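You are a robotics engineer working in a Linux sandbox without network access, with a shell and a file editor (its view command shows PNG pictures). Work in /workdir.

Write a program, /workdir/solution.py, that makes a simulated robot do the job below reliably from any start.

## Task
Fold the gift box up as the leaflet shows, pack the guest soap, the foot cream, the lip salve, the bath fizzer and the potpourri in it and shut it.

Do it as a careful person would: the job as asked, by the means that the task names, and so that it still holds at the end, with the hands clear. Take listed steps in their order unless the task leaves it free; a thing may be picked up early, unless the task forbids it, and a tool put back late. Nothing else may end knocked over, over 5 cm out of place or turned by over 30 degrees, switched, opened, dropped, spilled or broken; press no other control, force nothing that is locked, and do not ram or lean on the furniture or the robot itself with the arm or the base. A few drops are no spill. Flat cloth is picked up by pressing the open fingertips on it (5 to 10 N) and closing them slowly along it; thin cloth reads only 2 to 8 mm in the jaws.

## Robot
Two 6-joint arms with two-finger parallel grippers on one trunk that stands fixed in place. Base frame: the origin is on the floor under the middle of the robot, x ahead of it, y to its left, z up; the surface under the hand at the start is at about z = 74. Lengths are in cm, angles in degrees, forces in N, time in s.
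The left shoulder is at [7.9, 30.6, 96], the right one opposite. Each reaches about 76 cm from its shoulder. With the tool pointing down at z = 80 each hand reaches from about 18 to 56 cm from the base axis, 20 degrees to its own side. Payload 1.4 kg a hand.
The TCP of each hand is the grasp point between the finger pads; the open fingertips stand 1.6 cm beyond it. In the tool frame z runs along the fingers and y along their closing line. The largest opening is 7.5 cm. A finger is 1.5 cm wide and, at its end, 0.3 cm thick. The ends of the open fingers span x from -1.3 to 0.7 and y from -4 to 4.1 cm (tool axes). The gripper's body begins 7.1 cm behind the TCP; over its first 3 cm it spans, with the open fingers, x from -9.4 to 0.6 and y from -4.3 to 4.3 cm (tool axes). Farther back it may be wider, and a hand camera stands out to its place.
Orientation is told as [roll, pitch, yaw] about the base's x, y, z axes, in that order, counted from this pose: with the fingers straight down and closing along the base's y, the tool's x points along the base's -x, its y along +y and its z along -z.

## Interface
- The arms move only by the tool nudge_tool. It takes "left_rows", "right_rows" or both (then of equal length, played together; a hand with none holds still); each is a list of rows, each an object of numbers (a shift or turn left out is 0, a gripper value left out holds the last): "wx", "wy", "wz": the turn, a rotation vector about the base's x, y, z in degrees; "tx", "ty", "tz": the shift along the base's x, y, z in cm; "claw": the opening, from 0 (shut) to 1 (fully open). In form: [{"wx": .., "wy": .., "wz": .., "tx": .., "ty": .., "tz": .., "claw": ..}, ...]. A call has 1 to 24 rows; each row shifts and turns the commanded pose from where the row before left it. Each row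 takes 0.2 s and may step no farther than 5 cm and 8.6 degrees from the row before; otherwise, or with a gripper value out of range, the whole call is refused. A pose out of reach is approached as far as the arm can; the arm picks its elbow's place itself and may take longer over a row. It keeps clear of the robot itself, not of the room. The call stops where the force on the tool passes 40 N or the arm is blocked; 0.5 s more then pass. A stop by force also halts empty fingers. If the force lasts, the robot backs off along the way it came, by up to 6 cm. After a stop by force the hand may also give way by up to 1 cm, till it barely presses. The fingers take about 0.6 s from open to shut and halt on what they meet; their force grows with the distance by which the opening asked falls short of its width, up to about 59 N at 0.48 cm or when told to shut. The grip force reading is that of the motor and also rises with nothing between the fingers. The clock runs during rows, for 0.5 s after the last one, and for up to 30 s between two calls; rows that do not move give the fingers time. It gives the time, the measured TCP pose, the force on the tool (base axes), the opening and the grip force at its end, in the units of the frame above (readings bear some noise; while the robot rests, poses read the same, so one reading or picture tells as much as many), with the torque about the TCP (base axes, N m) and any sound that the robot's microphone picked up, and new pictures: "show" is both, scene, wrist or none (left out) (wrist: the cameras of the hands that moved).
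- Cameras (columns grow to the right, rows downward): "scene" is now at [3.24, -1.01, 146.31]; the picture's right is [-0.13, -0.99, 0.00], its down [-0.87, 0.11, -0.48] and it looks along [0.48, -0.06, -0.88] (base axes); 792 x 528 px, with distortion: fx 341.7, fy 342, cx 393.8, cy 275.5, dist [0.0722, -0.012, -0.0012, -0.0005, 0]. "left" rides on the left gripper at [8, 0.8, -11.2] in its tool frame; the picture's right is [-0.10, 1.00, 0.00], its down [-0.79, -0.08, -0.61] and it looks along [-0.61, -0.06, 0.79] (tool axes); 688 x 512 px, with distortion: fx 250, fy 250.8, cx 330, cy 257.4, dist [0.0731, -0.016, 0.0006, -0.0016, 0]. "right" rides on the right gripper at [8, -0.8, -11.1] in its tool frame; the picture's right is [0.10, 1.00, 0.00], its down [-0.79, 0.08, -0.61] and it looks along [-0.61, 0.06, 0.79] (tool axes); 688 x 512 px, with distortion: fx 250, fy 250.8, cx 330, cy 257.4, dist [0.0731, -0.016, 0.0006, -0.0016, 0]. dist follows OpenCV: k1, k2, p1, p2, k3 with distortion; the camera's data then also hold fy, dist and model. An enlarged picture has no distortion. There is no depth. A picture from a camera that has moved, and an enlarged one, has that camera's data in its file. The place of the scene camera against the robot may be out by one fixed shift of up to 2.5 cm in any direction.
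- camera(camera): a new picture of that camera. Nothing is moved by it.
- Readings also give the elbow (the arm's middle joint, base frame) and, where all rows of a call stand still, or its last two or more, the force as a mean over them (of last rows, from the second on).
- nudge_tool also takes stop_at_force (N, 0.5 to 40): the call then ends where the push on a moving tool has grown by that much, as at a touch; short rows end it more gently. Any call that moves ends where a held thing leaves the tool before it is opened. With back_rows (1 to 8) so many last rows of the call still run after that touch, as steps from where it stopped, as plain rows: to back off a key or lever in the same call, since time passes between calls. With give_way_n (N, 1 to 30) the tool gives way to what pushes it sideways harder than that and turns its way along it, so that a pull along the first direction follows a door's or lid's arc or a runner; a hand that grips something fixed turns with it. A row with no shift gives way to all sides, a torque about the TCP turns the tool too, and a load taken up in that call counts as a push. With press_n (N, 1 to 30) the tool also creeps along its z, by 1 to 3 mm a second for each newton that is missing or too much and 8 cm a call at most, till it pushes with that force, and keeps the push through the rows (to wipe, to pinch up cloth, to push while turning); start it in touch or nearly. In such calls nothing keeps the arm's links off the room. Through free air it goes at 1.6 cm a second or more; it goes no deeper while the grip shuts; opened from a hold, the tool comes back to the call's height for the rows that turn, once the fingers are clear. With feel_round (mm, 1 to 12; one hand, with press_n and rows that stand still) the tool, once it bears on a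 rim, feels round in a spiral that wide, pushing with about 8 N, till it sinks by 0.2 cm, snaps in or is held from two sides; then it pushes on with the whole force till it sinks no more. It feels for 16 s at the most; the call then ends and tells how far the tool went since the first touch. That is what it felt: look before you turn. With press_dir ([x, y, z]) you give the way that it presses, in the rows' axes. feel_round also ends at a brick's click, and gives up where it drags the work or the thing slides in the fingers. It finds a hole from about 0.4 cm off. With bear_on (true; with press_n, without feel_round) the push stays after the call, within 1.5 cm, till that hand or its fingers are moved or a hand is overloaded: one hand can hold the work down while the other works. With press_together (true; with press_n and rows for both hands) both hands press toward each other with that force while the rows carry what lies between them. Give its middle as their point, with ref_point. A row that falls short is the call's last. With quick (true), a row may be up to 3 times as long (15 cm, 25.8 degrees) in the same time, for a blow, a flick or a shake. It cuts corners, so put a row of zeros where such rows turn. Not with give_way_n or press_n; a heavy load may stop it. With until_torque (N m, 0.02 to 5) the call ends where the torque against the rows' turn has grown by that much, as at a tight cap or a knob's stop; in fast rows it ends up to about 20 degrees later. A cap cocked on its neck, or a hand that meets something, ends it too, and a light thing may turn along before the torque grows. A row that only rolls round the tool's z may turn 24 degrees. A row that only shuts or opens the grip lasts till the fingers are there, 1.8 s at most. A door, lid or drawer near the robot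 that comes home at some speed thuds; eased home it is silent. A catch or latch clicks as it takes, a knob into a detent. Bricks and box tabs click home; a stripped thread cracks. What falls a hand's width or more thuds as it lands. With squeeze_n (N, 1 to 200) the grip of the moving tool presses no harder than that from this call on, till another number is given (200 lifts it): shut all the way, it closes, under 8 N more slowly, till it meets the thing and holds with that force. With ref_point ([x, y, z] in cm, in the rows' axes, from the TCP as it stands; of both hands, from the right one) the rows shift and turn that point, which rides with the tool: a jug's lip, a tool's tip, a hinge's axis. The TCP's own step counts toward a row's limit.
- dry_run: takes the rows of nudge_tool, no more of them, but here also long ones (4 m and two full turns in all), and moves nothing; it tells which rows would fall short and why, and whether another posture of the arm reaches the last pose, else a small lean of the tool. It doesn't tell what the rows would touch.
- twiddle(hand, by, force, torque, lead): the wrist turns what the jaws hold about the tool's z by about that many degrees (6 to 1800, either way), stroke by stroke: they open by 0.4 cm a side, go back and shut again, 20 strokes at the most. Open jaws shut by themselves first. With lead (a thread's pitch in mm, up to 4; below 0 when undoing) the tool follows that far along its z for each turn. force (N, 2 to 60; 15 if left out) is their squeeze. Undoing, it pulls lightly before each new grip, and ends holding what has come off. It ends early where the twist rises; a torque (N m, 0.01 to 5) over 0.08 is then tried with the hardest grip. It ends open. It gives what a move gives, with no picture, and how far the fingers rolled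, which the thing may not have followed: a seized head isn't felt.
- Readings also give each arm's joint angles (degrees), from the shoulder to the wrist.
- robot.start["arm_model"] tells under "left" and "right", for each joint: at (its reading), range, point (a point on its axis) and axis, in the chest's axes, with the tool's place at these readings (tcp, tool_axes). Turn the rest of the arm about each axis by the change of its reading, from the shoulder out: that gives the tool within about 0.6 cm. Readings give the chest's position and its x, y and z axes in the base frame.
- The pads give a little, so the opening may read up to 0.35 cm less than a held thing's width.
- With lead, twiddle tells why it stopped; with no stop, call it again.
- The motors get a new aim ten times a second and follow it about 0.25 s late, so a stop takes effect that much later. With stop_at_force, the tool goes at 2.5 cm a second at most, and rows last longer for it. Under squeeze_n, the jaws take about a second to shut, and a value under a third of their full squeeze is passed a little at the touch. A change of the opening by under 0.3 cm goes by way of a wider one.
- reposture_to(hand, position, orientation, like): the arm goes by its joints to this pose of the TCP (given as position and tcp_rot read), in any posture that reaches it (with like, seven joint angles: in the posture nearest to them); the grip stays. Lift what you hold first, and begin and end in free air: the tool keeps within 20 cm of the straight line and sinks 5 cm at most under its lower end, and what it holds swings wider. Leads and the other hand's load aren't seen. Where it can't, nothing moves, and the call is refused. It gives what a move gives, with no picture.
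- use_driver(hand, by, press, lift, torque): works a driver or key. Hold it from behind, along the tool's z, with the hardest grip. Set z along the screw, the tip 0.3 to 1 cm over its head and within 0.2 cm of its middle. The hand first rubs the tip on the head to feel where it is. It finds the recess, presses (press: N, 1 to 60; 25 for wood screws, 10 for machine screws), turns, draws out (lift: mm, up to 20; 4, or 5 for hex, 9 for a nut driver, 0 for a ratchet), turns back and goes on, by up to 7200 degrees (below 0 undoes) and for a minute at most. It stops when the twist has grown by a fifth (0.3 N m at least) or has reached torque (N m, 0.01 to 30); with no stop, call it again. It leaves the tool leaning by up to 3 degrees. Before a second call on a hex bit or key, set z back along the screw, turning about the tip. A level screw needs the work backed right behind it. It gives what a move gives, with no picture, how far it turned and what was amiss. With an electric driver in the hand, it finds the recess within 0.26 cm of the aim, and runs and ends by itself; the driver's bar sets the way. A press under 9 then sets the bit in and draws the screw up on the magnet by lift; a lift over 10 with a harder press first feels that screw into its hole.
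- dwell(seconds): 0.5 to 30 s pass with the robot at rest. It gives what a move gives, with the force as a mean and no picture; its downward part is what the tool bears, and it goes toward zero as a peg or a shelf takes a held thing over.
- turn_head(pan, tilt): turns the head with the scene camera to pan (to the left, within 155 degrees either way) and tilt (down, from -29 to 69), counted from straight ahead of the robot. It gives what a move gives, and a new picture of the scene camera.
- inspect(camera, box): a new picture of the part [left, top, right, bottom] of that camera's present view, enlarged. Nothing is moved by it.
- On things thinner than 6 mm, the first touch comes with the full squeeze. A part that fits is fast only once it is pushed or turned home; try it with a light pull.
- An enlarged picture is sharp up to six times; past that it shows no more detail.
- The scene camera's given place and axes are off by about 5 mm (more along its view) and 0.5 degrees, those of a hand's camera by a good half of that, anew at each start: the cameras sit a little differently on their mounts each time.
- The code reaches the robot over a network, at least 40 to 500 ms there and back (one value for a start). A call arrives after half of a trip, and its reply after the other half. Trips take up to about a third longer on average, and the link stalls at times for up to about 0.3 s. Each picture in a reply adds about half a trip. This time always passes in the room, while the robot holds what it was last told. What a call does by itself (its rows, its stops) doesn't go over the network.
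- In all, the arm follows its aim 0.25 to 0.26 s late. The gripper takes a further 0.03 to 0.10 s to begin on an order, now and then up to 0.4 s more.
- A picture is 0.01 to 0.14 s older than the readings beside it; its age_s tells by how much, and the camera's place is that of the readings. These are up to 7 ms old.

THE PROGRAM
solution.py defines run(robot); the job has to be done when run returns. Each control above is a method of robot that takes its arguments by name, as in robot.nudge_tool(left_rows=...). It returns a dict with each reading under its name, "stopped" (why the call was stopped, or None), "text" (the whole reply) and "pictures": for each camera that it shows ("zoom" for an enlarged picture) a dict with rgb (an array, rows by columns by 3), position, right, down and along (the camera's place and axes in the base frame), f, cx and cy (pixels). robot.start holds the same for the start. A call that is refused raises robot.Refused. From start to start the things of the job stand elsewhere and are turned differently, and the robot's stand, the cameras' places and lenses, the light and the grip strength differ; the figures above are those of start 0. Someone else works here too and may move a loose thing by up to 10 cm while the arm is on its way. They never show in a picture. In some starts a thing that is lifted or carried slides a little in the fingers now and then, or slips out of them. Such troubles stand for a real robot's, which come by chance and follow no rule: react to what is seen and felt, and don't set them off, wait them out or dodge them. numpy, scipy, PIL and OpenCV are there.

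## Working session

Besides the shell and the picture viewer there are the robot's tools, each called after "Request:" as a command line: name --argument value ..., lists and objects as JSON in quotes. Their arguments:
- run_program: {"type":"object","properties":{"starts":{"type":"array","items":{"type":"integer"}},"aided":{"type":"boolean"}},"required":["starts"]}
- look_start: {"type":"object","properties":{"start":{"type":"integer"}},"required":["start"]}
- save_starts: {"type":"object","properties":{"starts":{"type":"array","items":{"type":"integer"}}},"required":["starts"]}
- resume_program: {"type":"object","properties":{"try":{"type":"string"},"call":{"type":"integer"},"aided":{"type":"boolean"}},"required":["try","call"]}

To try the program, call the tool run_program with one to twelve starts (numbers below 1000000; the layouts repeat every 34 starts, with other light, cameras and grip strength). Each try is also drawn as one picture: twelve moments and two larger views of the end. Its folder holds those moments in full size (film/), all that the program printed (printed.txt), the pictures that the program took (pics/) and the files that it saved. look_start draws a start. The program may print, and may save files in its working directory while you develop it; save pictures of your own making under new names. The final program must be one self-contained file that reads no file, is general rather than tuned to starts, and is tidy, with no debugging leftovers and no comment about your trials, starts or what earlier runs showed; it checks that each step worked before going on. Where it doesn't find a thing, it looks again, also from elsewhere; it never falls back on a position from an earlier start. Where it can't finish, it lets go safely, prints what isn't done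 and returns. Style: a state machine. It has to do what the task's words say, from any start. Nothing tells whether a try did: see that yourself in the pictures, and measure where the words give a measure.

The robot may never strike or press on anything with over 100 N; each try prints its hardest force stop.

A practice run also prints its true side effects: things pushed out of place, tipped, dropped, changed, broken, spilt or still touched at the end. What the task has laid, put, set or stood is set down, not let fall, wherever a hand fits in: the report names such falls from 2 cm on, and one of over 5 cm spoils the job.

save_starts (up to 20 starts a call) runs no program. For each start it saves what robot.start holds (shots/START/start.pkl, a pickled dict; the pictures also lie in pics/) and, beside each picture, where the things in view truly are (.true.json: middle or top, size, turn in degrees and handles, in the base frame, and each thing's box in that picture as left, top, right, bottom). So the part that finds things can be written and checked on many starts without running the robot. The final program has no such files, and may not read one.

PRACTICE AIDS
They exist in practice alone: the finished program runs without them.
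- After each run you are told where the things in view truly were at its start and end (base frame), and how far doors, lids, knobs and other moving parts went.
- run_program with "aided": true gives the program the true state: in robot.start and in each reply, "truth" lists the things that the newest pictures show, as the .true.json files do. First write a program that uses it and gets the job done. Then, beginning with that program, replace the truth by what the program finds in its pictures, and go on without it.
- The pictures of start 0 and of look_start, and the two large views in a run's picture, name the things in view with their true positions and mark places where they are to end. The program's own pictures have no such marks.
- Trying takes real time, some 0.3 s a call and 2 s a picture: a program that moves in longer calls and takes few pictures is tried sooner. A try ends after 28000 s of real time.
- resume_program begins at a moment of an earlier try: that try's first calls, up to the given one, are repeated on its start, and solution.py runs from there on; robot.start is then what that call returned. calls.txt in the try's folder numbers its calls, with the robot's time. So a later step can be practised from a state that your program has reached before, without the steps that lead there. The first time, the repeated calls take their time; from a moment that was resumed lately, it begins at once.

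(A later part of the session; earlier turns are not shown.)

```bash
cd /workdir; head -c 5000 runs/003*/printed.txt; ls runs/003*/pics
```

```text
/workdir/runs/003_start0 True
time: 3.0 | left_position: [30.62, 39.03, 99.61] | left_tcp_rot: [0.7, 0.1, 0.2] | left_force: [0.1, 1.2, 0.5] | left_ft_torque: [-0.01, -0.01, 0.0] | left_grip_width: 7.51 | left_grasp_force: 0.1 | left_joint angles: [-16.9, 6.9, 0.0, 93.7, 79.3, 90.8, -16.7] | left_elbow: [10.89, 31.49, 122.2] | right_position: [38.21, -10.01, 95.2] | right_tcp_rot: [0.9, -0.5, 0.8] | right_force: [-8.5, -4.8, -3.3] | right_ft_torque: [0.06, -0.02, 0.07] | right_grip_width: 7.51 | right_grasp_force: 0.1 | right_joint angles: [28.5, 32.5, 0.0, 68.9, 77.7, 89.4, 27.7] | right_elbow: [20.2, -22.3, 118.29] | right joints allow a turn about the tool's z of: [90.0, -150.0] | chest position: [-0.01, -0.01, 96.01] | chest axes: [[1.0, 0.0, 0.0], [0.0, 1.0, 0.0], [0.0, 0.0, 1.0]] | head pan, tilt: [-7.3, 61.2]
dict_keys(['stopped', 'text', 'time', 'left_position', 'left_tcp_rot', 'left_force', 'left_ft_torque', 'left_grip_width', 'left_grasp_force', 'left_joint angles', 'left_elbow', 'right_position', 'right_tcp_rot', 'right_force', 'right_ft_torque', 'right_grip_width', 'right_grasp_force', 'right_joint angles', 'right_elbow', "right joints allow a turn about the tool's z of", 'chest position', 'chest axes', 'head pan, tilt', 'truth', 'pictures'])
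4.0 [38.23, -9.98, 95.2] [1.0, -0.5, 0.9] [-5.4, -3.3, -2.6]
5.0 [38.23, -9.97, 95.2] [1.0, -0.5, 0.9] [-5.2, -3.8, -1.6]
5.9 [38.24, -9.97, 95.21] [1.0, -0.6, 0.9] [-6.2, -4.1, -2.6]
6.7 [38.3, -10.04, 95.21] [1.0, -0.6, 0.7] [-3.5, -1.2, 0.0]
7.5 [38.37, -10.13, 95.21] [1.0, -0.6, 0.6] [2.8, 2.0, 1.3]
8.3 [38.31, -10.6, 94.99] [0.7, -0.1, 0.5] [7.2, 4.6, 3.6]
9.0 [38.28, -10.84, 94.9] [0.5, 0.2, 0.4] [4.1, 3.7, 1.0]
9.8 [38.19, -11.11, 94.75] [0.4, 0.5, 0.4] [7.0, 3.7, 2.3]
10.6 [38.2, -11.49, 94.74] [0.3, 0.5, 0.4] [6.2, 4.1, 1.1]
11.4 [38.18, -11.58, 94.78] [0.3, 0.7, 0.4] [1.8, 0.7, -2.0]
12.2 [38.11, -11.64, 94.99] [0.2, 0.8, 0.4] [-0.9, 0.4, -2.2]
12.9 [38.07, -11.62, 95.24] [0.2, 0.8, 0.4] [-0.3, 0.0, -3.2]
13.7 [38.07, -11.62, 95.63] [0.2, 0.7, 0.5] [-2.8, -1.2, -3.5]
14.5 [38.13, -11.6, 95.95] [0.3, 0.6, 0.5] [-0.9, -0.5, -2.7]
15.3 [38.07, -11.64, 96.29] [0.3, 0.6, 0.5] [-4.6, -2.9, -3.2]
16.1 [38.11, -11.63, 96.29] [0.4, 0.5, 0.5] [2.6, 1.6, -0.2]
16.9 [38.12, -11.64, 96.13] [0.4, 0.5, 0.5] [4.7, 2.5, 1.6]
17.6 [38.14, -11.64, 95.91] [0.4, 0.5, 0.5] [3.8, 2.8, 2.5]
18.4 [38.22, -11.54, 95.74] [0.5, 0.2, 0.5] [2.3, 1.9, 1.6]
19.2 [38.23, -11.53, 95.4] [0.5, 0.2, 0.5] [8.0, 3.4, 2.8]
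19.9 [38.18, -11.56, 95.06] [0.4, 0.3, 0.5] [4.9, 2.2, 0.7]
20.7 [38.15, -11.56, 94.7] [0.4, 0.4, 0.5] [4.9, 2.6, 1.7]
21.5 [38.18, -11.55, 94.34] [0.4, 0.3, 0.5] [2.8, 1.8, 1.3]
{'stopped': None, 'text': 'right hand would fall short: row 1 (row 1: joint 4 at its end (1 is at the shoulder); short by 43.1 cm and 0.0 degrees; no clear posture reaches the last pose from here)', 'right hand would fall short': 'row 1 (row 1: joint 4 at its end (1 is at the shoulder); short by 43.1 cm and 0.0 degrees; no clear posture reaches the last pose from here)', 'truth': [{'name': 'gift box', 'centre': [42.8, -14.4, 74.1], 'size': [17.3, 18.3, 0.3], 'yaw': -22.0, 'tilt': 0, 'foot_top_z': [74.0, 74.3]}, {'name': 'guest soap', 'centre': [36.8, -38.8, 75.0], 'size': [5.8, 4.0, 2.0], 'yaw': -4.0, 'tilt': 0, 'foot_top_z': [74.0, 76.0]}, {'name': 'gift box inside', 'top': [42.8, -14.3, 74.3], 'size': [14.6, 14.6], 'yaw': -22.0}, {'name': 'foot cream', 'centre': [54.9, -48.8, 75.0], 'size': [7.8, 3.0, 2.0], 'yaw': -142.0, 'tilt': 0, 'foot_top_z': [74.0, 76.0]}, {'name': 'lip salve', 'centre': [57.5, -39.0, 74.8], 'size': [4.2, 4.2, 1.7], 'yaw': -171.0, 'tilt': 0, 'foot_top_z': [74.0, 75.7]}, {'name': 'bath fizzer', 'centre': [49.0, 37.0, 75.0], 'size': [4.8, 4.8, 2.0], 'yaw': 44.0, 'tilt': 0, 'foot_top_z': [74.0, 76.0]}, {'name': 'potpourri', 'centre': [28.2, 11.4, 75.0], 'size': [5.0, 4.5, 2.0], 'yaw': 17.0, 'tilt': 0, 'foot_top_z': [74.0, 76.0]}, {'name': 'gift box left side', 'centre': [32.4, -10.2, 74.1], 'moves': 'turns', 'axis': [0.37, 0.93, 0.0], 'pivot': [34.7, -11.2, 74.1], 'now': 0.0, 'shut_open': [90.0, 0.0]}, {'name': 'gift box left back ear', 'centre': [36.7, 0.6, 74.1], 'handles': [[38.5, 2.3, 74.1]], 'moves': 'turns', 'axis': [0.93, -0.37, 0.0], 'pivot': [35.6, -2.0, 74.1], 'now':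 0.0, 'shut_open': [90.0, 0.0]}, {'name': 'gift box back wall', 'centre': [47.1, -3.5, 74.1], 'moves': 'turns', 'axis': [0.93, -0.37, 0.0], 'pivot': [46.2, -5.9, 74.1], 'now': -0.0, 'shut_open': [90.0, 0.0]}, {'name': 'gift box front wall', 'centre': [38.4, -25.3, 74.1], 'moves': 'turns', 'axis': [-0.93, 0.37, 0.0], 'pivot': [39.3, -22.9, 74.1], 'now': -0.0, 'shut_open': [90.0, 0.0]}, {'name': 'gift box left front ear', 'centre': [28.0, -21.1, 74.1], 'handles': [[28.1, -23.6, 74.1]], 'moves': 'turns', 'axis': [-0.93, 0.37, 0.0], 'pivot': [29.0, -18.4, 74.1], 'now': -0.0, 'shut_open': [90.0, 0.0]}, {'name': 'gift box wall top', 'centre': [37.3, -28.0, 74.1], 'moves': 'turns', 'axis': [-0.93, 0.37, 0.0000_left.json
000_left.png
000_right.json
000_right.png
000_scene.json
000_scene.png
033_zoom.json
033_zoom.png
034_zoom.json
034_zoom.png
035_zoom.json
035_zoom.png
036_zoom.json
036_zoom.png
037_zoom.json
037_zoom.png
038_zoom.json
038_zoom.png
```

```bash
cd /workdir; grep -o "'text': '[^']*'" runs/003*/printed.txt; cat > vis.py <<'E'
import json,numpy as np,cv2
from PIL import Image
def load(p):
    c=json.load(open(p+'.json')); c['rgb']=np.array(Image.open(p+'.png').convert('RGB'))
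    for k in('position','right','down','along'): c[k]=np.array(c[k],float)
    return c
def proj(c,P):
    d=np.asarray(P,float)-c['position'];z=d@c['along'];x=d@c['right']/z;y=d@c['down']/z
    if c.get('dist') is not None:
        k1,k2,p1,p2,k3=c['dist'];r=x*x+y*y;s=1+k1*r+k2*r*r+k3*r**3
        x,y=x*s+2*p1*x*y+p2*(r+2*x*x),y*s+p1*(r+2*y*y)+2*p2*x*y
    return np.stack([c['f']*x+c['cx'],c.get('fy',c['f'])*y+c['cy']],-1)
E
cat > rect.py <<'E'
from vis import *
c=load('runs/001_start0/pics/007_zoom')
a=np.radians(-21.9);S=28
u,v=np.meshgrid(np.arange(-38*S,22*S)/S,np.arange(-16*S,16*S)/S)
by=-u;bx=-v
P=np.stack([42.78+np.cos(a)*bx-np.sin(a)*by,-14.4+np.sin(a)*bx+np.cos(a)*by,0*u+74.3],-1)
m=proj(c,P).astype('f4')
im=cv2.remap(c['rgb'],m[...,0],m[...,1],cv2.INTER_CUBIC)
im=np.clip(im*1.5,0,255).astype('u1')
for k in range(-38,22):
    cv2.line(im,((k+38)*S,0),((k+38)*S,15 if k%5 else 900),(0,0,255),1)
    if k%5==0: cv2.putText(im,str(-k),((k+38)*S,30),0,.5,(0,0,0))
for k in range(-16,16):
    cv2.line(im,(0,(k+16)*S),(15 if k%5 else 1700,(k+16)*S),(0,0,255),1)
Image.fromarray(im).save('pics/rect.png')
E
python3 rect.py
```

```text
'text': 'right hand would fall short: row 1 (row 1: joint 4 at its end (1 is at the shoulder); short by 43.1 cm and 0.0 degrees; no clear posture reaches the last pose from here)'
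'text': 'right hand would fall short: row 1 (row 1: joint 4 at its end (1 is at the shoulder); short by 48.6 cm and 0.0 degrees; no clear posture reaches the last pose from here)'
'text': 'every row is in reach'
```

View /workdir/pics/rect.png

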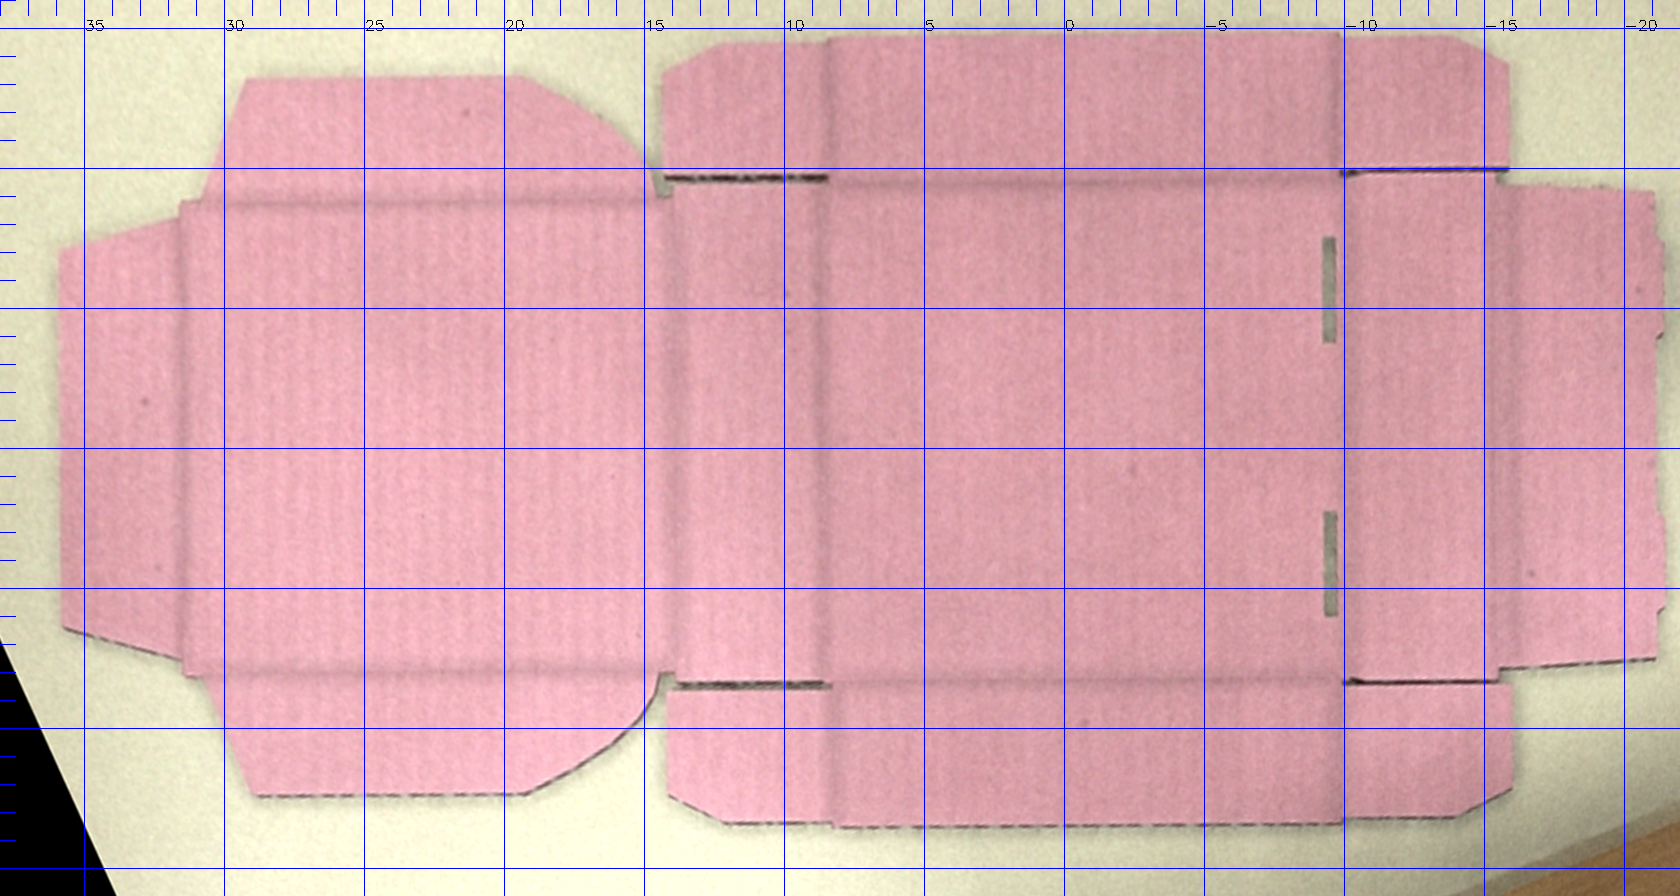

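```bash
cd /workdir
cat > lib0.py <<'E'
import numpy as np, cv2
from scipy.spatial.transform import Rotation as Rot
from PIL import Image
R0=np.diag([-1.,1.,-1.])
def rv(v): return Rot.from_rotvec(np.radians(v)).as_matrix()
def Rx(a): return rv([a,0,0])
def Ry(a): return rv([0,a,0])
def Rz(a): return rv([0,0,a])
def logr(R): return np.degrees(Rot.from_matrix(R).as_rotvec())
def unit(v): v=np.asarray(v,float); return v/np.linalg.norm(v)
def frame(z,x):
    z=unit(z);x=unit(np.asarray(x,float)-z*(z@np.asarray(x,float)));return np.column_stack([x,np.cross(z,x),z])
TIP=np.array([-0.3,0,1.6])
class Kin:
    def __init__(s,m,chest):
        k=[0,1,3,4,5,6]
        s.q0=np.array(m['at'])[k];s.lim=np.array(m['range'])[k];s.pt=np.array(m['point'])[k]+chest;s.ax=np.array(m['axis'])[k]
        s.ax/=np.linalg.norm(s.ax,axis=1)[:,None]
        s.p=np.array(m['tcp'])+chest;s.R=Rot.from_matrix(np.array(m['tool_axes']).T).as_matrix()
        s.K=[np.array([[0,-a[2],a[1]],[a[2],0,-a[0]],[-a[1],a[0],0]]) for a in s.ax]; s.K2=[K@K for K in s.K]
    def fk(s,q):
        R=np.eye(3);t=np.zeros(3);A=[];P=[]
        for i,d in enumerate(np.radians(q-s.q0)):
            A.append(R@s.ax[i]);P.append(R@s.pt[i]+t)
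            R=R@(np.eye(3)+np.sin(d)*s.K[i]+(1-np.cos(d))*s.K2[i]);t=P[-1]-R@s.pt[i]
        return R@s.p+t,R@s.R,np.array(A),np.array(P)
    def ik(s,p,R,q=None):
        q=(s.q0 if q is None else q).copy()
        for it in range(60):
            a,B,A,P=s.fk(q);e=np.r_[p-a,20*Rot.from_matrix(R@B.T).as_rotvec()]
            if np.linalg.norm(e)<.02:break
            J=np.vstack([np.cross(A,a-P).T,20*A.T]);d=np.degrees(np.linalg.solve(J.T@J+.5*np.eye(6),J.T@e))
            q=np.clip(q+d*min(1,20/abs(d).max()),s.lim[:,0],s.lim[:,1]); q[2]=max(q[2],18)
        return q,np.linalg.norm(e)
class Bot:
    def __init__(s,robot):
        s.r=robot;s.last=robot.start;s.cmd={h:list(s.pose(h)) for h in('left','right')};s.n=0
        s.claw={h:min(1,s.last[h+'_grip_width']/7.5) for h in s.cmd}; s.T={}
        s.upd(s.last)
    def upd(s,r):
        for t in r.get('truth',[]): s.T[t['name'].replace('gift box ','')]=t
    def pose(s,h):
        R=Rot.from_euler('xyz',s.last[h+'_tcp_rot'],degrees=True).as_matrix()@R0
        return np.array(s.last[h+'_position'])+R@TIP,R
    def go(s,step=2.,ang=8.,kw={},**paths):
        """paths: hand=[(tip,R,claw),...]"""
        rows={h:[] for h in paths}
        for i in range(max(map(len,paths.values()))):
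            n=1;W={}
            for h,pa in paths.items():
                w=list(pa[min(i,len(pa)-1)])+[None]*2;p0,A=s.cmd[h]
                p=p0 if w[0] is None else np.array(w[0],float);R=A if w[1] is None else w[1];c=s.claw[h] if w[2] is None else w[2]
                W[h]=(p,R,c);n=max(n,np.linalg.norm(p-p0)/step,np.linalg.norm(logr(R@A.T))/ang)
            n=int(np.ceil(n-1e-6))
            for h,(p,R,c) in W.items():
                p0,A=s.cmd[h];w=logr(R@A.T)/n;prev=p0-A@TIP
                for k in range(1,n+1):
                    t=p0+(p-p0)*k/n-rv(w*k)@A@TIP;d=t-prev;prev=t
                    rows[h].append(dict(zip(('tx','ty','tz','wx','wy','wz','claw'),map(float,[*d,*w,np.clip(s.claw[h]+(c-s.claw[h])*k/n,0,1)]))))
                s.cmd[h]=[p,R];s.claw[h]=c
        N=len(next(iter(rows.values())))
        for i in range(0,N,24):
            s.last=s.r.nudge_tool(**{h+'_rows':v[i:i+24] for h,v in rows.items()},**kw);s.upd(s.last);s.n+=1
            ex={k:v for k,v in s.last.items() if not k.startswith(('left_','right_','chest','head','left joints','right joints')) and k not in('text','time','truth','pictures') and v}
            if ex: print('  !!',s.n,ex)
            if s.last['stopped']:
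                for h in rows: s.cmd[h]=list(s.pose(h))
                return False
        return True
    def st(s,tag='',hands=('left','right'),parts=()):
        o=f'[{s.n}] {tag}'
        for h in hands:
            p,R=s.pose(h);o+=f' {h[0]}:{np.round(p,2)} e{np.round(p-s.cmd[h][0],2)} F{s.last[h+"_force"]} w{s.last[h+"_grip_width"]}'
        now={t['name'].replace('gift box ',''):t for t in s.last.get('truth',[])}
        if 'gift box' in now: b=now['gift box'];o+=f' box{b["centre"]} {b["yaw"]} t{b["tilt"]}'
        o+=' '+', '.join(f'{k} {t["now"]:.0f}' for k,t in now.items() if abs(t.get('now',0))>0.5)
        print(o)
    def zoom(s,P,w=200,name=None):
        c=s.r.start['pictures']['scene'] if not hasattr(s,'cam') else s.cam
        d=np.array(P)-c['position'];u=c['f']*(d@c['right'])/(d@c['along'])+c['cx'];v=c['f']*(d@c['down'])/(d@c['along'])+c['cy']
        u=np.clip(u,w/2,792-w/2);v=np.clip(v,w/3,528-w/3)
        r=s.r.inspect(camera='scene',box=[int(u-w/2),int(v-w/3),int(u+w/2),int(v+w/3)]);s.n+=1
        return r['pictures']['zoom']
E
cat > mont.py <<'E'
import sys,glob,numpy as np,cv2
from PIL import Image
# mont.py run pattern cols width
run=sorted(glob.glob(f'runs/{sys.argv[1]}*'))[-1]
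fs=sorted(f for p in sys.argv[2].split(',') for f in glob.glob(f'{run}/{p}'))
cols=int(sys.argv[3]) if len(sys.argv)>3 else 3;w=int(sys.argv[4]) if len(sys.argv)>4 else 520
if len(sys.argv)>5: a,b=sys.argv[5].split(':');fs=fs[int(a) if a else None:int(b) if b else None]
h=w*2//3;ims=[]
for f in fs:
    im=Image.open(f).convert('RGB');k=min(w/im.width,h/im.height);im=np.array(im.resize((int(im.width*k),int(im.height*k)),Image.LANCZOS))
    o=np.zeros((h,w,3),'u1');o[:im.shape[0],:im.shape[1]]=im
    cv2.putText(o,f.split('/')[-1][:-4],(3,14),0,.5,(0,0,255),2);ims.append(o)
while len(ims)%cols: ims.append(0*ims[0])
Image.fromarray(np.vstack([np.hstack(ims[i:i+cols]) for i in range(0,len(ims),cols)])).save('pics/m.png');print(run,len(fs))
E
cat > solution.py <<'E'
import sys; sys.path.insert(0,'/workdir')
from lib0 import *
def run(robot):
    b=Bot(robot)
    cam=np.array(robot.start['pictures']['scene']['position'])
    P=np.array([45,0,92.])
    v=unit(P+[0,-8,0]-cam); z=unit(np.array([0.5,1,0])-v*(v@[0.5,1,0]))
    for claw in (1,0):
      for x in (-v,np.cross(z,v),v):
        R=frame(z,x)
        if x is v: R=frame(z,np.cross(v,z))
        b.go(right=[(P,frame(z,-v),claw),(P,R,claw)],step=3);b.st(hands=['right']);print(b.last['right_joint angles'],b.last['right_position'],b.last['right_tcp_rot'])
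        b.zoom(P-z*12,300)
        b.zoom(P-z*5,132)
E
```

```text
(no output)
```

Request:
run_program --starts '[1]' --aided true

```text
start 1: the program ran to its end; ended at 26 s after 18 calls; force stops 0; side effects: none; picture: runs/004_start1/film.png
truly, at the start (base frame, cm): gift box middle [37.3, 1.4, 74.1], turned 5.0 degrees; guest soap middle [28.0, -28.6, 75.0], turned 35.0 degrees; gift box inside top [37.3, 1.6, 74.3], turned 5.0 degrees; foot cream middle [46.4, -26.6, 75.0], turned -51.0 degrees; lip salve middle [44.1, -41.9, 74.8], turned 8.0 degrees; bath fizzer middle [41.1, 45.9, 75.0], turned -169.0 degrees; potpourri middle [58.6, 37.3, 75.0], turned 101.0 degrees; gift box lid flap middle [34.3, 35.0, 74.1], turned to 0.0 degrees (shut 90.0, open 0.0); gift box lid middle [35.3, 24.3, 74.1], turned to 0.0 degrees (shut 90.0, open 0.0); gift box right lid wing middle [45.4, 25.5, 74.1], turned to 0.0 degrees (shut 90.0, open 0.0); gift box left lid wing middle [25.1, 23.7, 74.1], turned to 0.0 degrees (shut 90.0, open 0.0); gift box inner wall middle [38.8, -15.9, 74.1], turned to 0.0 degrees (shut 90.0, open 0.0); gift box back wall middle [36.2, 13.1, 74.1], turned to -0.0 degrees (shut 90.0, open 0.0); gift box left front ear middle [27.1, -11.2, 74.1], turned to -0.0 degrees (shut 90.0, open 0.0); gift box wall top middle [38.5, -13.1, 74.1], turned to -0.0 degrees (shut 90.0, open 0.0); gift box right back ear middle [47.4, 14.1, 74.1], turned to 0.0 degrees (shut 90.0, open 0.0)
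truly, at the end (base frame, cm): gift box middle [37.3, 1.4, 74.1], turned 5.0 degrees; guest soap middle [28.0, -28.6, 75.0], turned 35.0 degrees; gift box inside top [37.3, 1.6, 74.3], turned 5.0 degrees; foot cream middle [46.4, -26.6, 75.0], turned -51.0 degrees; lip salve middle [44.1, -41.9, 74.8], turned 8.0 degrees; bath fizzer middle [41.1, 45.9, 75.0], turned -169.0 degrees; potpourri middle [58.6, 37.3, 75.0], turned 101.0 degrees; gift box front wall middle [38.3, -10.2, 74.1], turned to -0.0 degrees (shut 90.0, open 0.0); gift box wall top middle [38.5, -13.1, 74.1], turned to -0.0 degrees (shut 90.0, open 0.0); gift box right front ear middle [49.5, -9.3, 74.1], turned to -0.0 degrees (shut 90.0, open 0.0); gift box inner wall middle [38.8, -15.9, 74.1], turned to 0.0 degrees (shut 90.0, open 0.0); gift box right side middle [48.4, 2.4, 74.1], turned to 0.0 degrees (shut 90.0, open 0.0); gift box left front ear middle [27.1, -11.2, 74.1], turned to -0.0 degrees (shut 90.0, open 0.0); gift box lid flap middle [34.3, 35.0, 74.1], turned to 0.0 degrees (shut 90.0, open 0.0); gift box left side middle [26.1, 0.5, 74.1], turned to 0.0 degrees (shut 90.0, open 0.0); leaflet middle [68.0, -2.3, 87.3], turned -70.0 degrees
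truly, parts that move: gift box lid flap turns from 90 (shut) to 0 (open) degrees: 0 at the start, 0 to 0 on the way, 0 at the end; gift box lid turns from 90 (shut) to 0 (open) degrees: 0 at the start, 0 to 0 on the way, 0 at the end; gift box right lid wing turns from 90 (shut) to 0 (open) degrees: 0 at the start, 0 to 0 on the way, 0 at the end; gift box left lid wing turns from 90 (shut) to 0 (open) degrees: 0 at the start, 0 to 0 on the way, 0 at the end; gift box inner wall turns from 90 (shut) to 0 (open) degrees: 0 at the start, 0 to 0 on the way, 0 at the end; gift box back wall turns from 90 (shut) to 0 (open) degrees: -0 at the start, -0 to -0 on the way, -0 at the end; gift box left front ear turns from 90 (shut) to 0 (open) degrees: -0 at the start, -0 to -0 on the way, -0 at the end; gift box wall top turns from 90 (shut) to 0 (open) degrees: -0 at the start, -0 to -0 on the way, -0 at the end
  !! 1 {'right hand out of reach, approached as far as the arm can': 'row 15 (row 15: joint 6 at its end (1 is at the shoulder); short by 1.2 cm and 4.0 degrees)'}
[1]  r:[42.52 -6.64 93.67] e[-2.48 -6.64  1.67] F[1.1, -1.4, 3.3] w7.5 box[37.3, 1.4, 74.1] 5.0 t0 
[7.6, 36.1, 0.0, 131.8, -62.5, 21.1, 117.7] [41.95, -8.12, 94.02] [82.6, 41.8, -17.8]
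[4]  r:[43.07 -6.88 92.9 ] e[-1.93 -6.88  0.9 ] F[0.2, -0.7, 0.4] w7.5 box[37.3, 1.4, 74.1] 5.0 t0 
[12.4, 25.4, 0.0, 146.7, -80.4, 46.4, 43.4] [42.0, -8.09, 92.72] [88.3, -45.4, -32.8]
  !! 7 {'right hand out of reach, approached as far as the arm can': 'row 13 (row 13: joint 6 at its end (1 is at the shoulder); short by 0.2 cm and 4.0 degrees)'}
[7]  r:[42.25 -6.65 92.88] e[-2.75 -6.65  0.88] F[-2.9, 1.2, -1.5] w7.5 box[37.3, 1.4, 74.1] 5.0 t0 
[7.6, 36.0, 0.0, 131.6, -57.5, 20.5, 117.1] [41.73, -8.14, 93.29] [80.1, 45.7, -18.9]
[10]  r:[42.71 -7.11 93.2 ] e[-2.29 -7.11  1.2 ] F[3.0, 1.2, -2.2] w0.0 box[37.3, 1.4, 74.1] 5.0 t0 
[12.3, 22.6, 0.0, 147.6, -76.6, 47.0, 45.6] [41.61, -8.3, 93.07] [86.4, -41.8, -32.3]
  !! 13 {'right hand out of reach, approached as far as the arm can': 'row 4 (row 4: joint 4 at its end (1 is at the shoulder); short by 0.2 cm and 4.0 degrees)'}
[13]  r:[42.68 -6.95 94.23] e[-2.32 -6.95  2.23] F[2.7, -1.8, 0.9] w0.0 box[37.3, 1.4, 74.1] 5.0 t0 
[14.6, 23.1, 0.0, 151.0, -87.3, 51.4, 31.3] [41.62, -8.14, 93.9] [95.2, -60.7, -41.2]
  !! 16 {'right hand out of reach, approached as far as the arm can': 'row 16 (row 16: joint 6 at its end (1 is at the shoulder); short by 0.2 cm and 8.0 degrees)'}
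[16]  r:[42.05 -6.74 93.71] e[-2.95 -6.74  1.71] F[-0.6, 0.2, 2.9] w0.0 box[37.3, 1.4, 74.1] 5.0 t0 
[7.4, 34.2, 0.0, 130.6, -52.0, 18.5, 117.2] [41.59, -8.24, 94.13] [79.3, 48.5, -17.8]
```

```bash
cd /workdir; python3 mont.py 0 'pics/*zoom.png' 4 480
```

```text
runs/004_start1 12
```

View /workdir/pics/m.png

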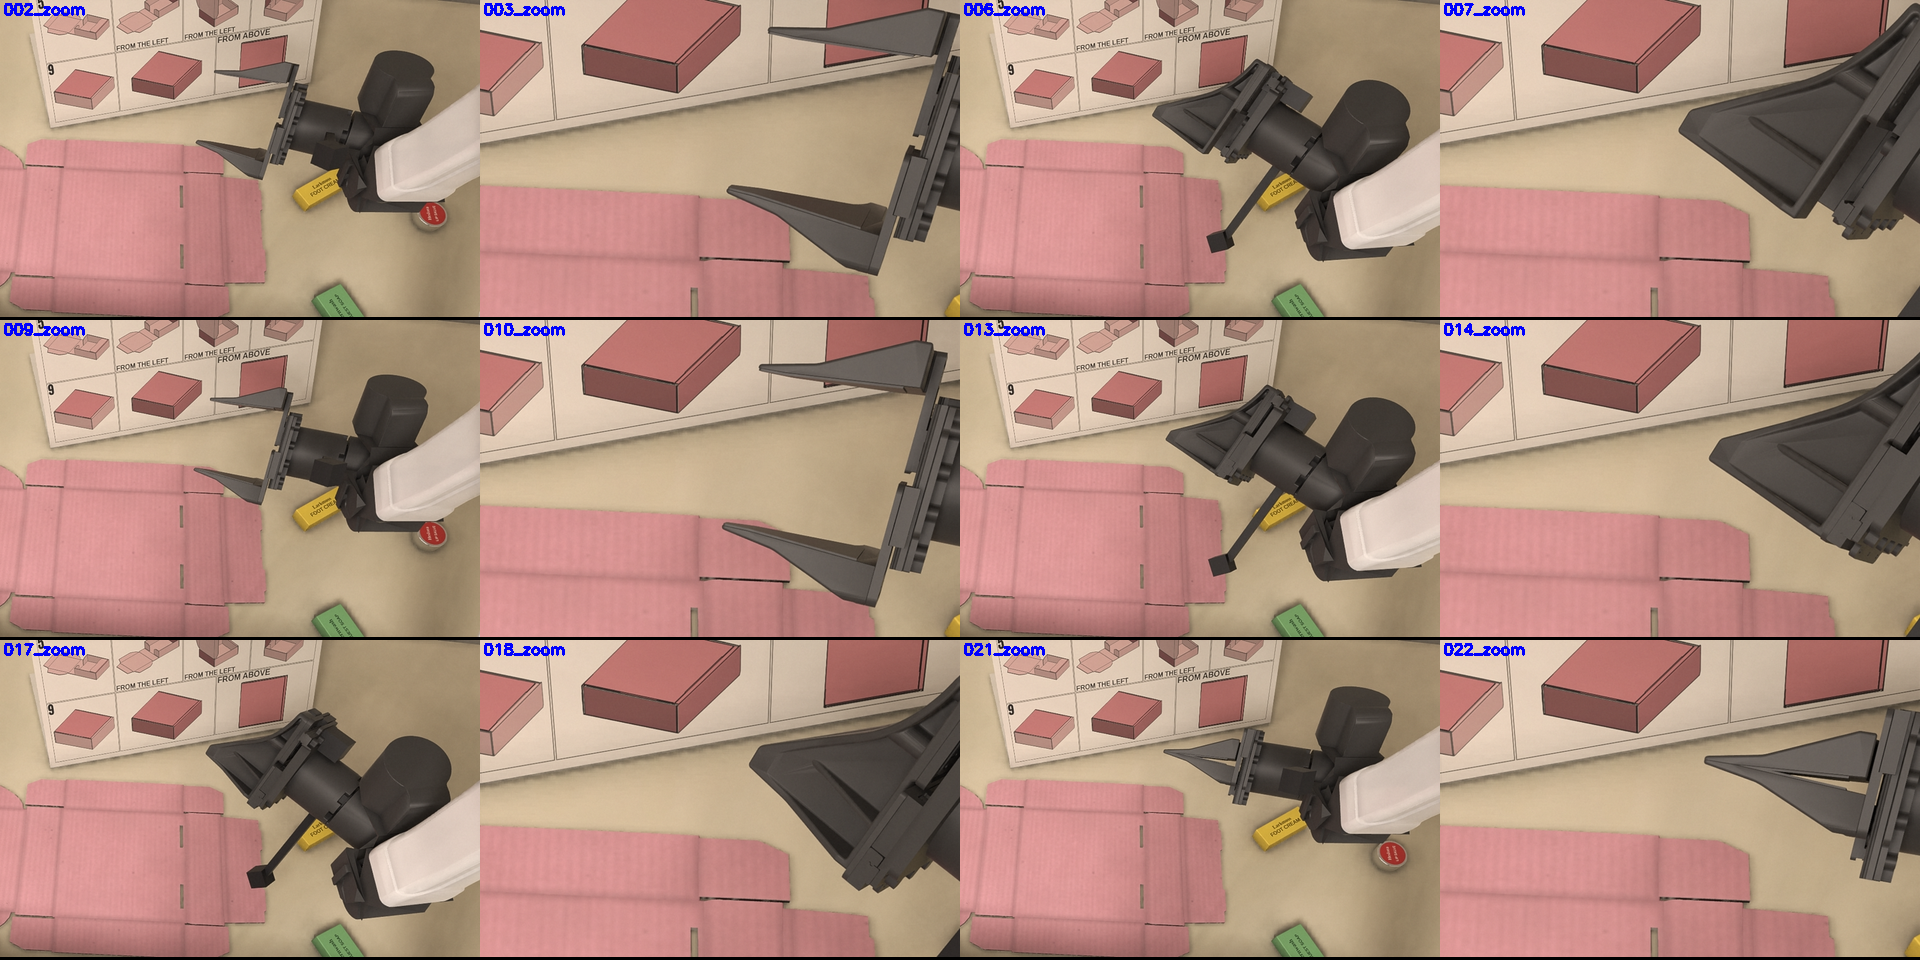

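```bash
cd /workdir; python3 mont.py 004 'pics/007_zoom.png,pics/022_zoom.png,pics/006_zoom.png,pics/021_zoom.png' 2 792; cat runs/004*/pics/00[67]_zoom.json
cat > solution.py <<'E'
import sys; sys.path.insert(0,'/workdir')
from lib0 import *
def run(robot):
    b=Bot(robot)
    def BF():
        t=b.T['gift box'];return np.array(t['centre'][:2]+[74.]),Rz(t['yaw'])
    c,B=BF()
    W=lambda *p:c+B@np.array(p,float)
    F=lambda z,x:B@frame(z,x)
    RL=F([0.1,-.5,-.85],[-1,0,0])
    RR=F([0.1,.6,-.8],[-1,0,0])
    b.go(left=[(W(0,4,10),RL,0),(W(0,4,2),)],right=[(W(0,-22,10),RR,0),(W(0,-22,2),)],step=3);b.st()
    for z in (1,0.5,0,-.5,-1):
        b.go(left=[(W(0,4,z),)],right=[(W(0,-22,max(z,-.5)),)]);b.st(z)
    for y in (-21,-20.5,-20,-19.5,-19,-18.5,-18):
        b.go(right=[(W(0,y,-.5),)],kw=dict(show='scene'));b.st(y)
    b.zoom(W(0,-15,2),160)
    for y,z in ((-18,0),(-18,.5),(-18,1),(-17.5,1.5),(-17,2),(-16,3),(-15.3,3.5),(-20,3.5),(-14,3.5),(-20,3.5),(-12.5,3.5),(-20,3.5),(-11,3),(-20,3.5),(-11,3),(-11,1.5),(-17,4.5)):
        b.go(right=[(W(0,y,z),)],step=1,kw=dict(show='scene'));b.st((y,z),['right'])
    b.zoom(W(0,-15,2),160)
    for i in range(3):
        robot.dwell(seconds=10);b.go(right=[()],kw=dict(show='scene'));b.st('',[])
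E
```

```text
runs/004_start1 4
{"position": [1.97, 0.9, 145.36], "right": [0.1352, -0.9908, 0.0], "down": [-0.9235, -0.126, -0.3624], "along": [0.359, 0.049, -0.932], "f": 899.2, "cx": 166.8, "cy": 458.4, "age_s": 0.048}{"position": [1.97, 0.9, 145.36], "right": [0.1352, -0.9908, 0.0], "down": [-0.9235, -0.126, -0.3624], "along": [0.359, 0.049, -0.932], "f": 2031.2, "cx": 54.5, "cy": 818.6, "age_s": 0.029}
```

View /workdir/pics/m.png

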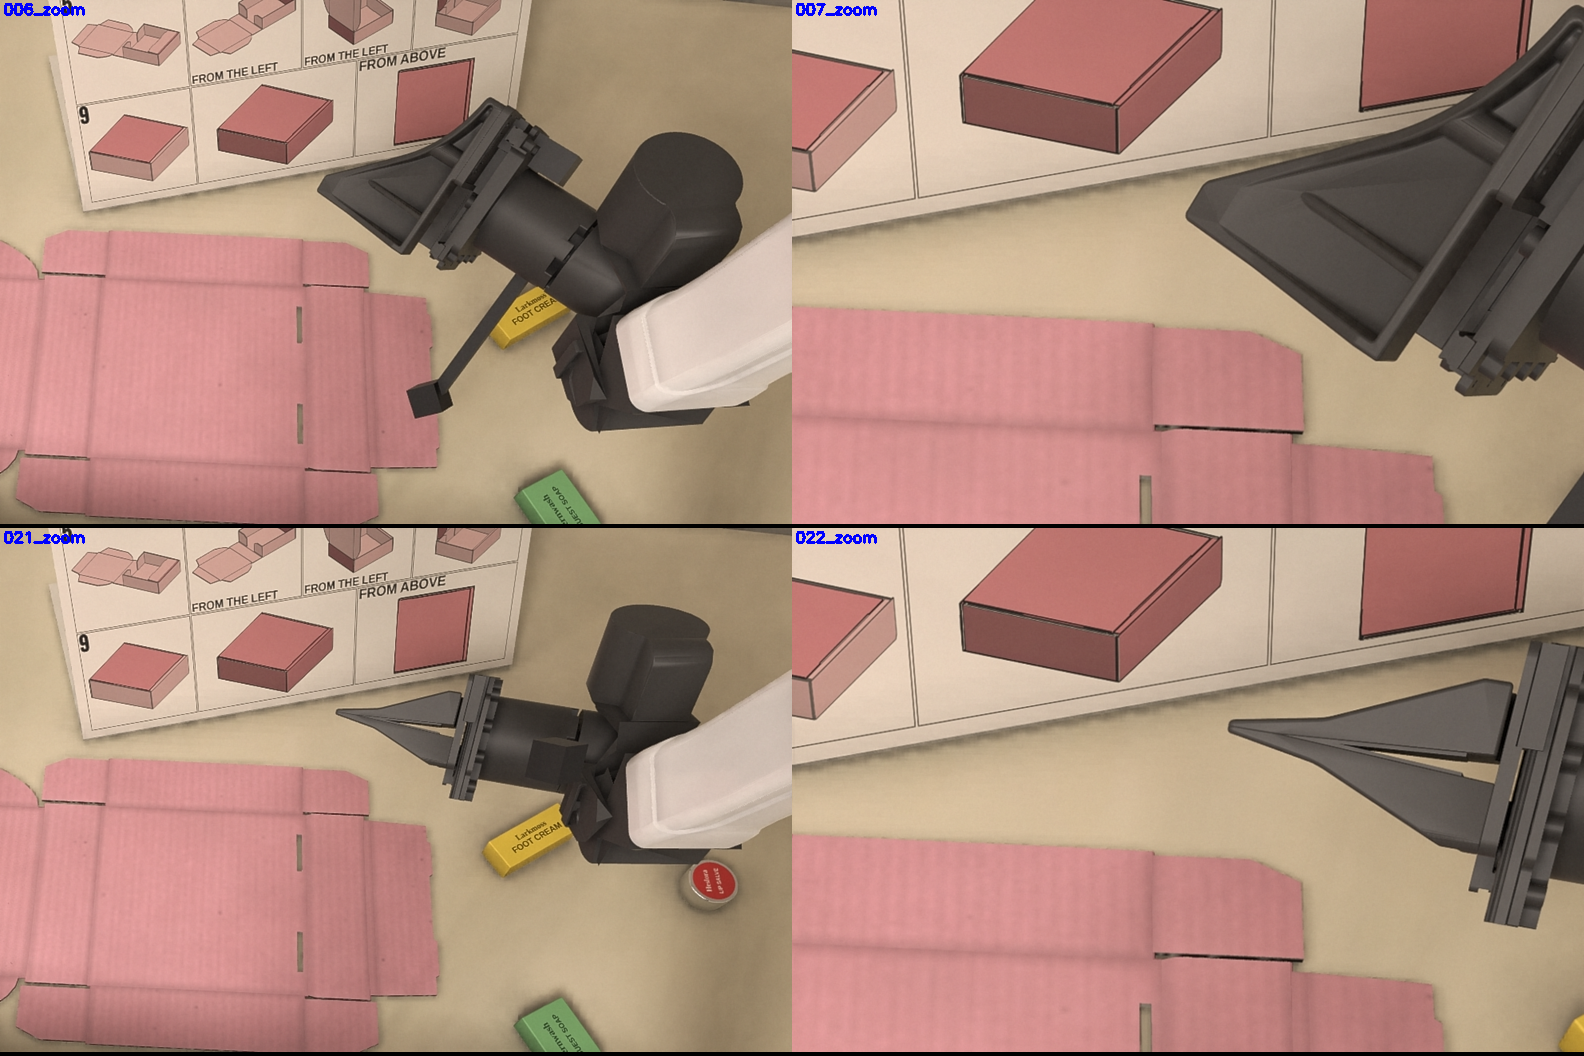

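Request:
run_program --starts '[9]' --aided true

```text
start 9: the program crashed; ended at 62 s after 33 calls; force stops 0; side effects: gift is still touched; picture: runs/005_start9/film.png
truly, at the start (base frame, cm): gift box middle [42.5, -7.5, 74.1], turned -1.0 degrees; guest soap middle [50.3, -32.5, 75.0], turned 91.0 degrees; gift box inside top [42.5, -7.4, 74.3], turned -1.0 degrees; foot cream middle [28.8, -29.9, 75.0], turned -88.0 degrees; lip salve middle [36.9, -38.0, 74.8], turned -151.0 degrees; bath fizzer middle [32.7, 35.5, 75.0], turned -148.0 degrees; potpourri middle [57.0, 28.7, 75.0], turned -102.0 degrees; gift box left back ear middle [31.6, 4.4, 74.1], turned to 0.0 degrees (shut 90.0, open 0.0); gift box left side middle [31.3, -7.3, 74.1], turned to 0.0 degrees (shut 90.0, open 0.0); gift box left lid wing middle [32.8, 16.0, 74.1], turned to 0.0 degrees (shut 90.0, open 0.0); gift box back wall middle [42.8, 4.2, 74.1], turned to -0.0 degrees (shut 90.0, open 0.0); gift box lid middle [43.0, 15.4, 74.1], turned to 0.0 degrees (shut 90.0, open 0.0); gift box left front ear middle [31.1, -19.0, 74.1], turned to -0.0 degrees (shut 90.0, open 0.0); gift box right back ear middle [54.0, 3.9, 74.1], turned to 0.0 degrees (shut 90.0, open 0.0); gift box front wall middle [42.3, -19.3, 74.1], turned to -0.0 degrees (shut 90.0, open 0.0); gift box lid flap middle [43.2, 26.1, 74.1], turned to 0.0 degrees (shut 90.0, open 0.0)
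truly, at the end (base frame, cm): gift box middle [42.8, -6.9, 74.1], turned -1.0 degrees; guest soap middle [50.3, -32.5, 75.0], turned 91.0 degrees; gift box inside top [42.8, -6.7, 74.3], turned -1.0 degrees; foot cream middle [28.8, -29.9, 75.0], turned -88.0 degrees; lip salve middle [36.9, -38.0, 74.8], turned -151.0 degrees; bath fizzer middle [32.7, 35.5, 75.0], turned -148.0 degrees; potpourri middle [57.0, 28.7, 75.0], turned -102.0 degrees; gift box inner wall middle [42.6, -24.4, 74.2], turned to -0.0 degrees (shut 90.0, open 0.0); gift box wall top middle [42.6, -21.5, 74.2], turned to -0.0 degrees (shut 90.0, open 0.0); gift box back wall middle [43.0, 4.8, 74.1], turned to 0.0 degrees (shut 90.0, open 0.0); gift box front wall middle [42.6, -18.6, 74.2], turned to 0.1 degrees (shut 90.0, open 0.0); gift box left side middle [31.6, -6.8, 74.2], turned to 0.1 degrees (shut 90.0, open 0.0); gift box right side middle [54.0, -7.1, 74.2], turned to 0.0 degrees (shut 90.0, open 0.0); gift box left front ear middle [31.4, -18.5, 74.2], turned to -0.0 degrees (shut 90.0, open 0.0); gift box left back ear middle [31.8, 4.9, 74.2], turned to 0.1 degrees (shut 90.0, open 0.0); gift box right back ear middle [54.2, 4.6, 74.2], turned to 0.0 degrees (shut 90.0, open 0.0)
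truly, parts that move: gift box left back ear turns from 90 (shut) to 0 (open) degrees: 0 at the start, 0 to 0.1 on the way, 0.1 at the end; gift box left side turns from 90 (shut) to 0 (open) degrees: 0 at the start, 0 to 0.1 on the way, 0.1 at the end; gift box left lid wing turns from 90 (shut) to 0 (open) degrees: 0 at the start, 0 to 0 on the way, 0 at the end; gift box back wall turns from 90 (shut) to 0 (open) degrees: -0 at the start, -0 to -0 on the way, 0 at the end; gift box lid turns from 90 (shut) to 0 (open) degrees: 0 at the start, 0 to 0 on the way, 0 at the end; gift box left front ear turns from 90 (shut) to 0 (open) degrees: -0 at the start, -0 to -0 on the way, -0 at the end; gift box right back ear turns from 90 (shut) to 0 (open) degrees: 0 at the start, 0 to 0 on the way, 0 at the end; gift box front wall turns from 90 (shut) to 0 (open) degrees: -0 at the start, -0 to 0.1 on the way, 0.1 at the end
5, -7.6, 74.1] -1.0 t0 
[17] (-18, 1) r:[ 43.21 -27.44  74.46] e[ 1.02 -1.94 -0.54] F[4.2, -7.5, 0.1] w0.0 box[42.6, -7.6, 74.1] -1.0 t0 
[18] (-17.5, 1.5) r:[ 42.92 -26.88  74.48] e[ 0.72 -1.88 -1.02] F[3.7, -6.0, -1.6] w0.0 box[42.8, -7.1, 74.1] -1.0 t0 
[19] (-17, 2) r:[ 42.44 -24.69  75.34] e[ 0.24 -0.2  -0.66] F[6.2, -2.9, -3.4] w0.0 box[42.8, -6.8, 74.1] -1.0 t0 
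[20] (-16, 3) r:[ 42.45 -23.86  76.51] e[ 0.23 -0.36 -0.49] F[5.6, -1.3, -2.4] w0.0 box[42.8, -6.8, 74.1] -1.0 t0 
[21] (-15.3, 3.5) r:[ 42.39 -23.22  77.02] e[ 0.16 -0.42 -0.48] F[3.9, -1.2, -2.4] w0.0 box[42.8, -6.8, 74.1] -1.0 t0 
[22] (-20, 3.5) r:[ 42.2  -27.37  77.54] e[0.05 0.13 0.04] F[-5.1, 3.4, 1.8] w0.0 box[42.8, -6.8, 74.1] -1.0 t0 
[23] (-14, 3.5) r:[ 42.25 -21.69  76.99] e[-0.01 -0.2  -0.51] F[4.7, -1.2, -3.2] w0.0 box[42.8, -6.8, 74.1] -1.0 t0 
[24] (-20, 3.5) r:[ 42.09 -27.53  77.62] e[-0.06 -0.04  0.12] F[-5.5, 1.5, 1.7] w0.0 box[42.8, -6.8, 74.1] -1.0 t0 
[25] (-12.5, 3.5) r:[ 42.18 -20.18  77.08] e[-0.11 -0.18 -0.42] F[5.5, -1.7, -2.1] w0.0 box[42.8, -6.9, 74.1] -1.0 t0 
[26] (-20, 3.5) r:[ 42.05 -27.43  77.42] e[-0.1   0.06 -0.08] F[-6.6, 3.1, 1.9] w0.0 box[42.8, -6.9, 74.1] -1.0 t0 
[27] (-11, 3) r:[ 42.2  -18.68  76.63] e[-0.11 -0.18 -0.37] F[4.6, -1.3, -1.7] w0.0 box[42.8, -6.9, 74.1] -1.0 t0 
[28] (-20, 3.5) r:[ 42.1  -27.47  77.58] e[-0.05  0.02  0.08] F[-5.6, 2.8, 2.1] w0.0 box[42.8, -6.9, 74.1] -1.0 t0 
[29] (-11, 3) r:[ 42.16 -18.62  76.54] e[-0.15 -0.12 -0.46] F[4.2, -1.5, -1.7] w0.0 box[42.8, -6.9, 74.1] -1.0 t0 
[30] (-11, 1.5) r:[ 42.62 -18.57  76.2 ] e[ 0.32 -0.07  0.7 ] F[-1.6, -0.9, 2.5] w0.0 box[42.8, -6.9, 74.1] -1.0 t0 
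[31] (-17, 4.5) r:[ 41.76 -24.48  77.69] e[-0.44  0.02 -0.81] F[0.3, 0.2, -2.6] w0.0 box[42.8, -6.9, 74.1] -1.0 t0 
Traceback (most recent call last):
  File "solution.py", line 22, in run
    robot.dwell(seconds=10);b.go(right=[()],kw=dict(show='scene'));b.st('',[])
                            ~~~~^^^^^^^^^^^^^^^^^^^^^^^^^^^^^^^^^^
  File "/workdir/lib0.py", line 52, in go
    p=p0 if w[0] is None else np.array(w[0],float);R=A if w[1] is None else w[1];c=s.claw[h] if w[2] is None else w[2]
                                                                                                ~^^^
IndexError: list index out of range
```

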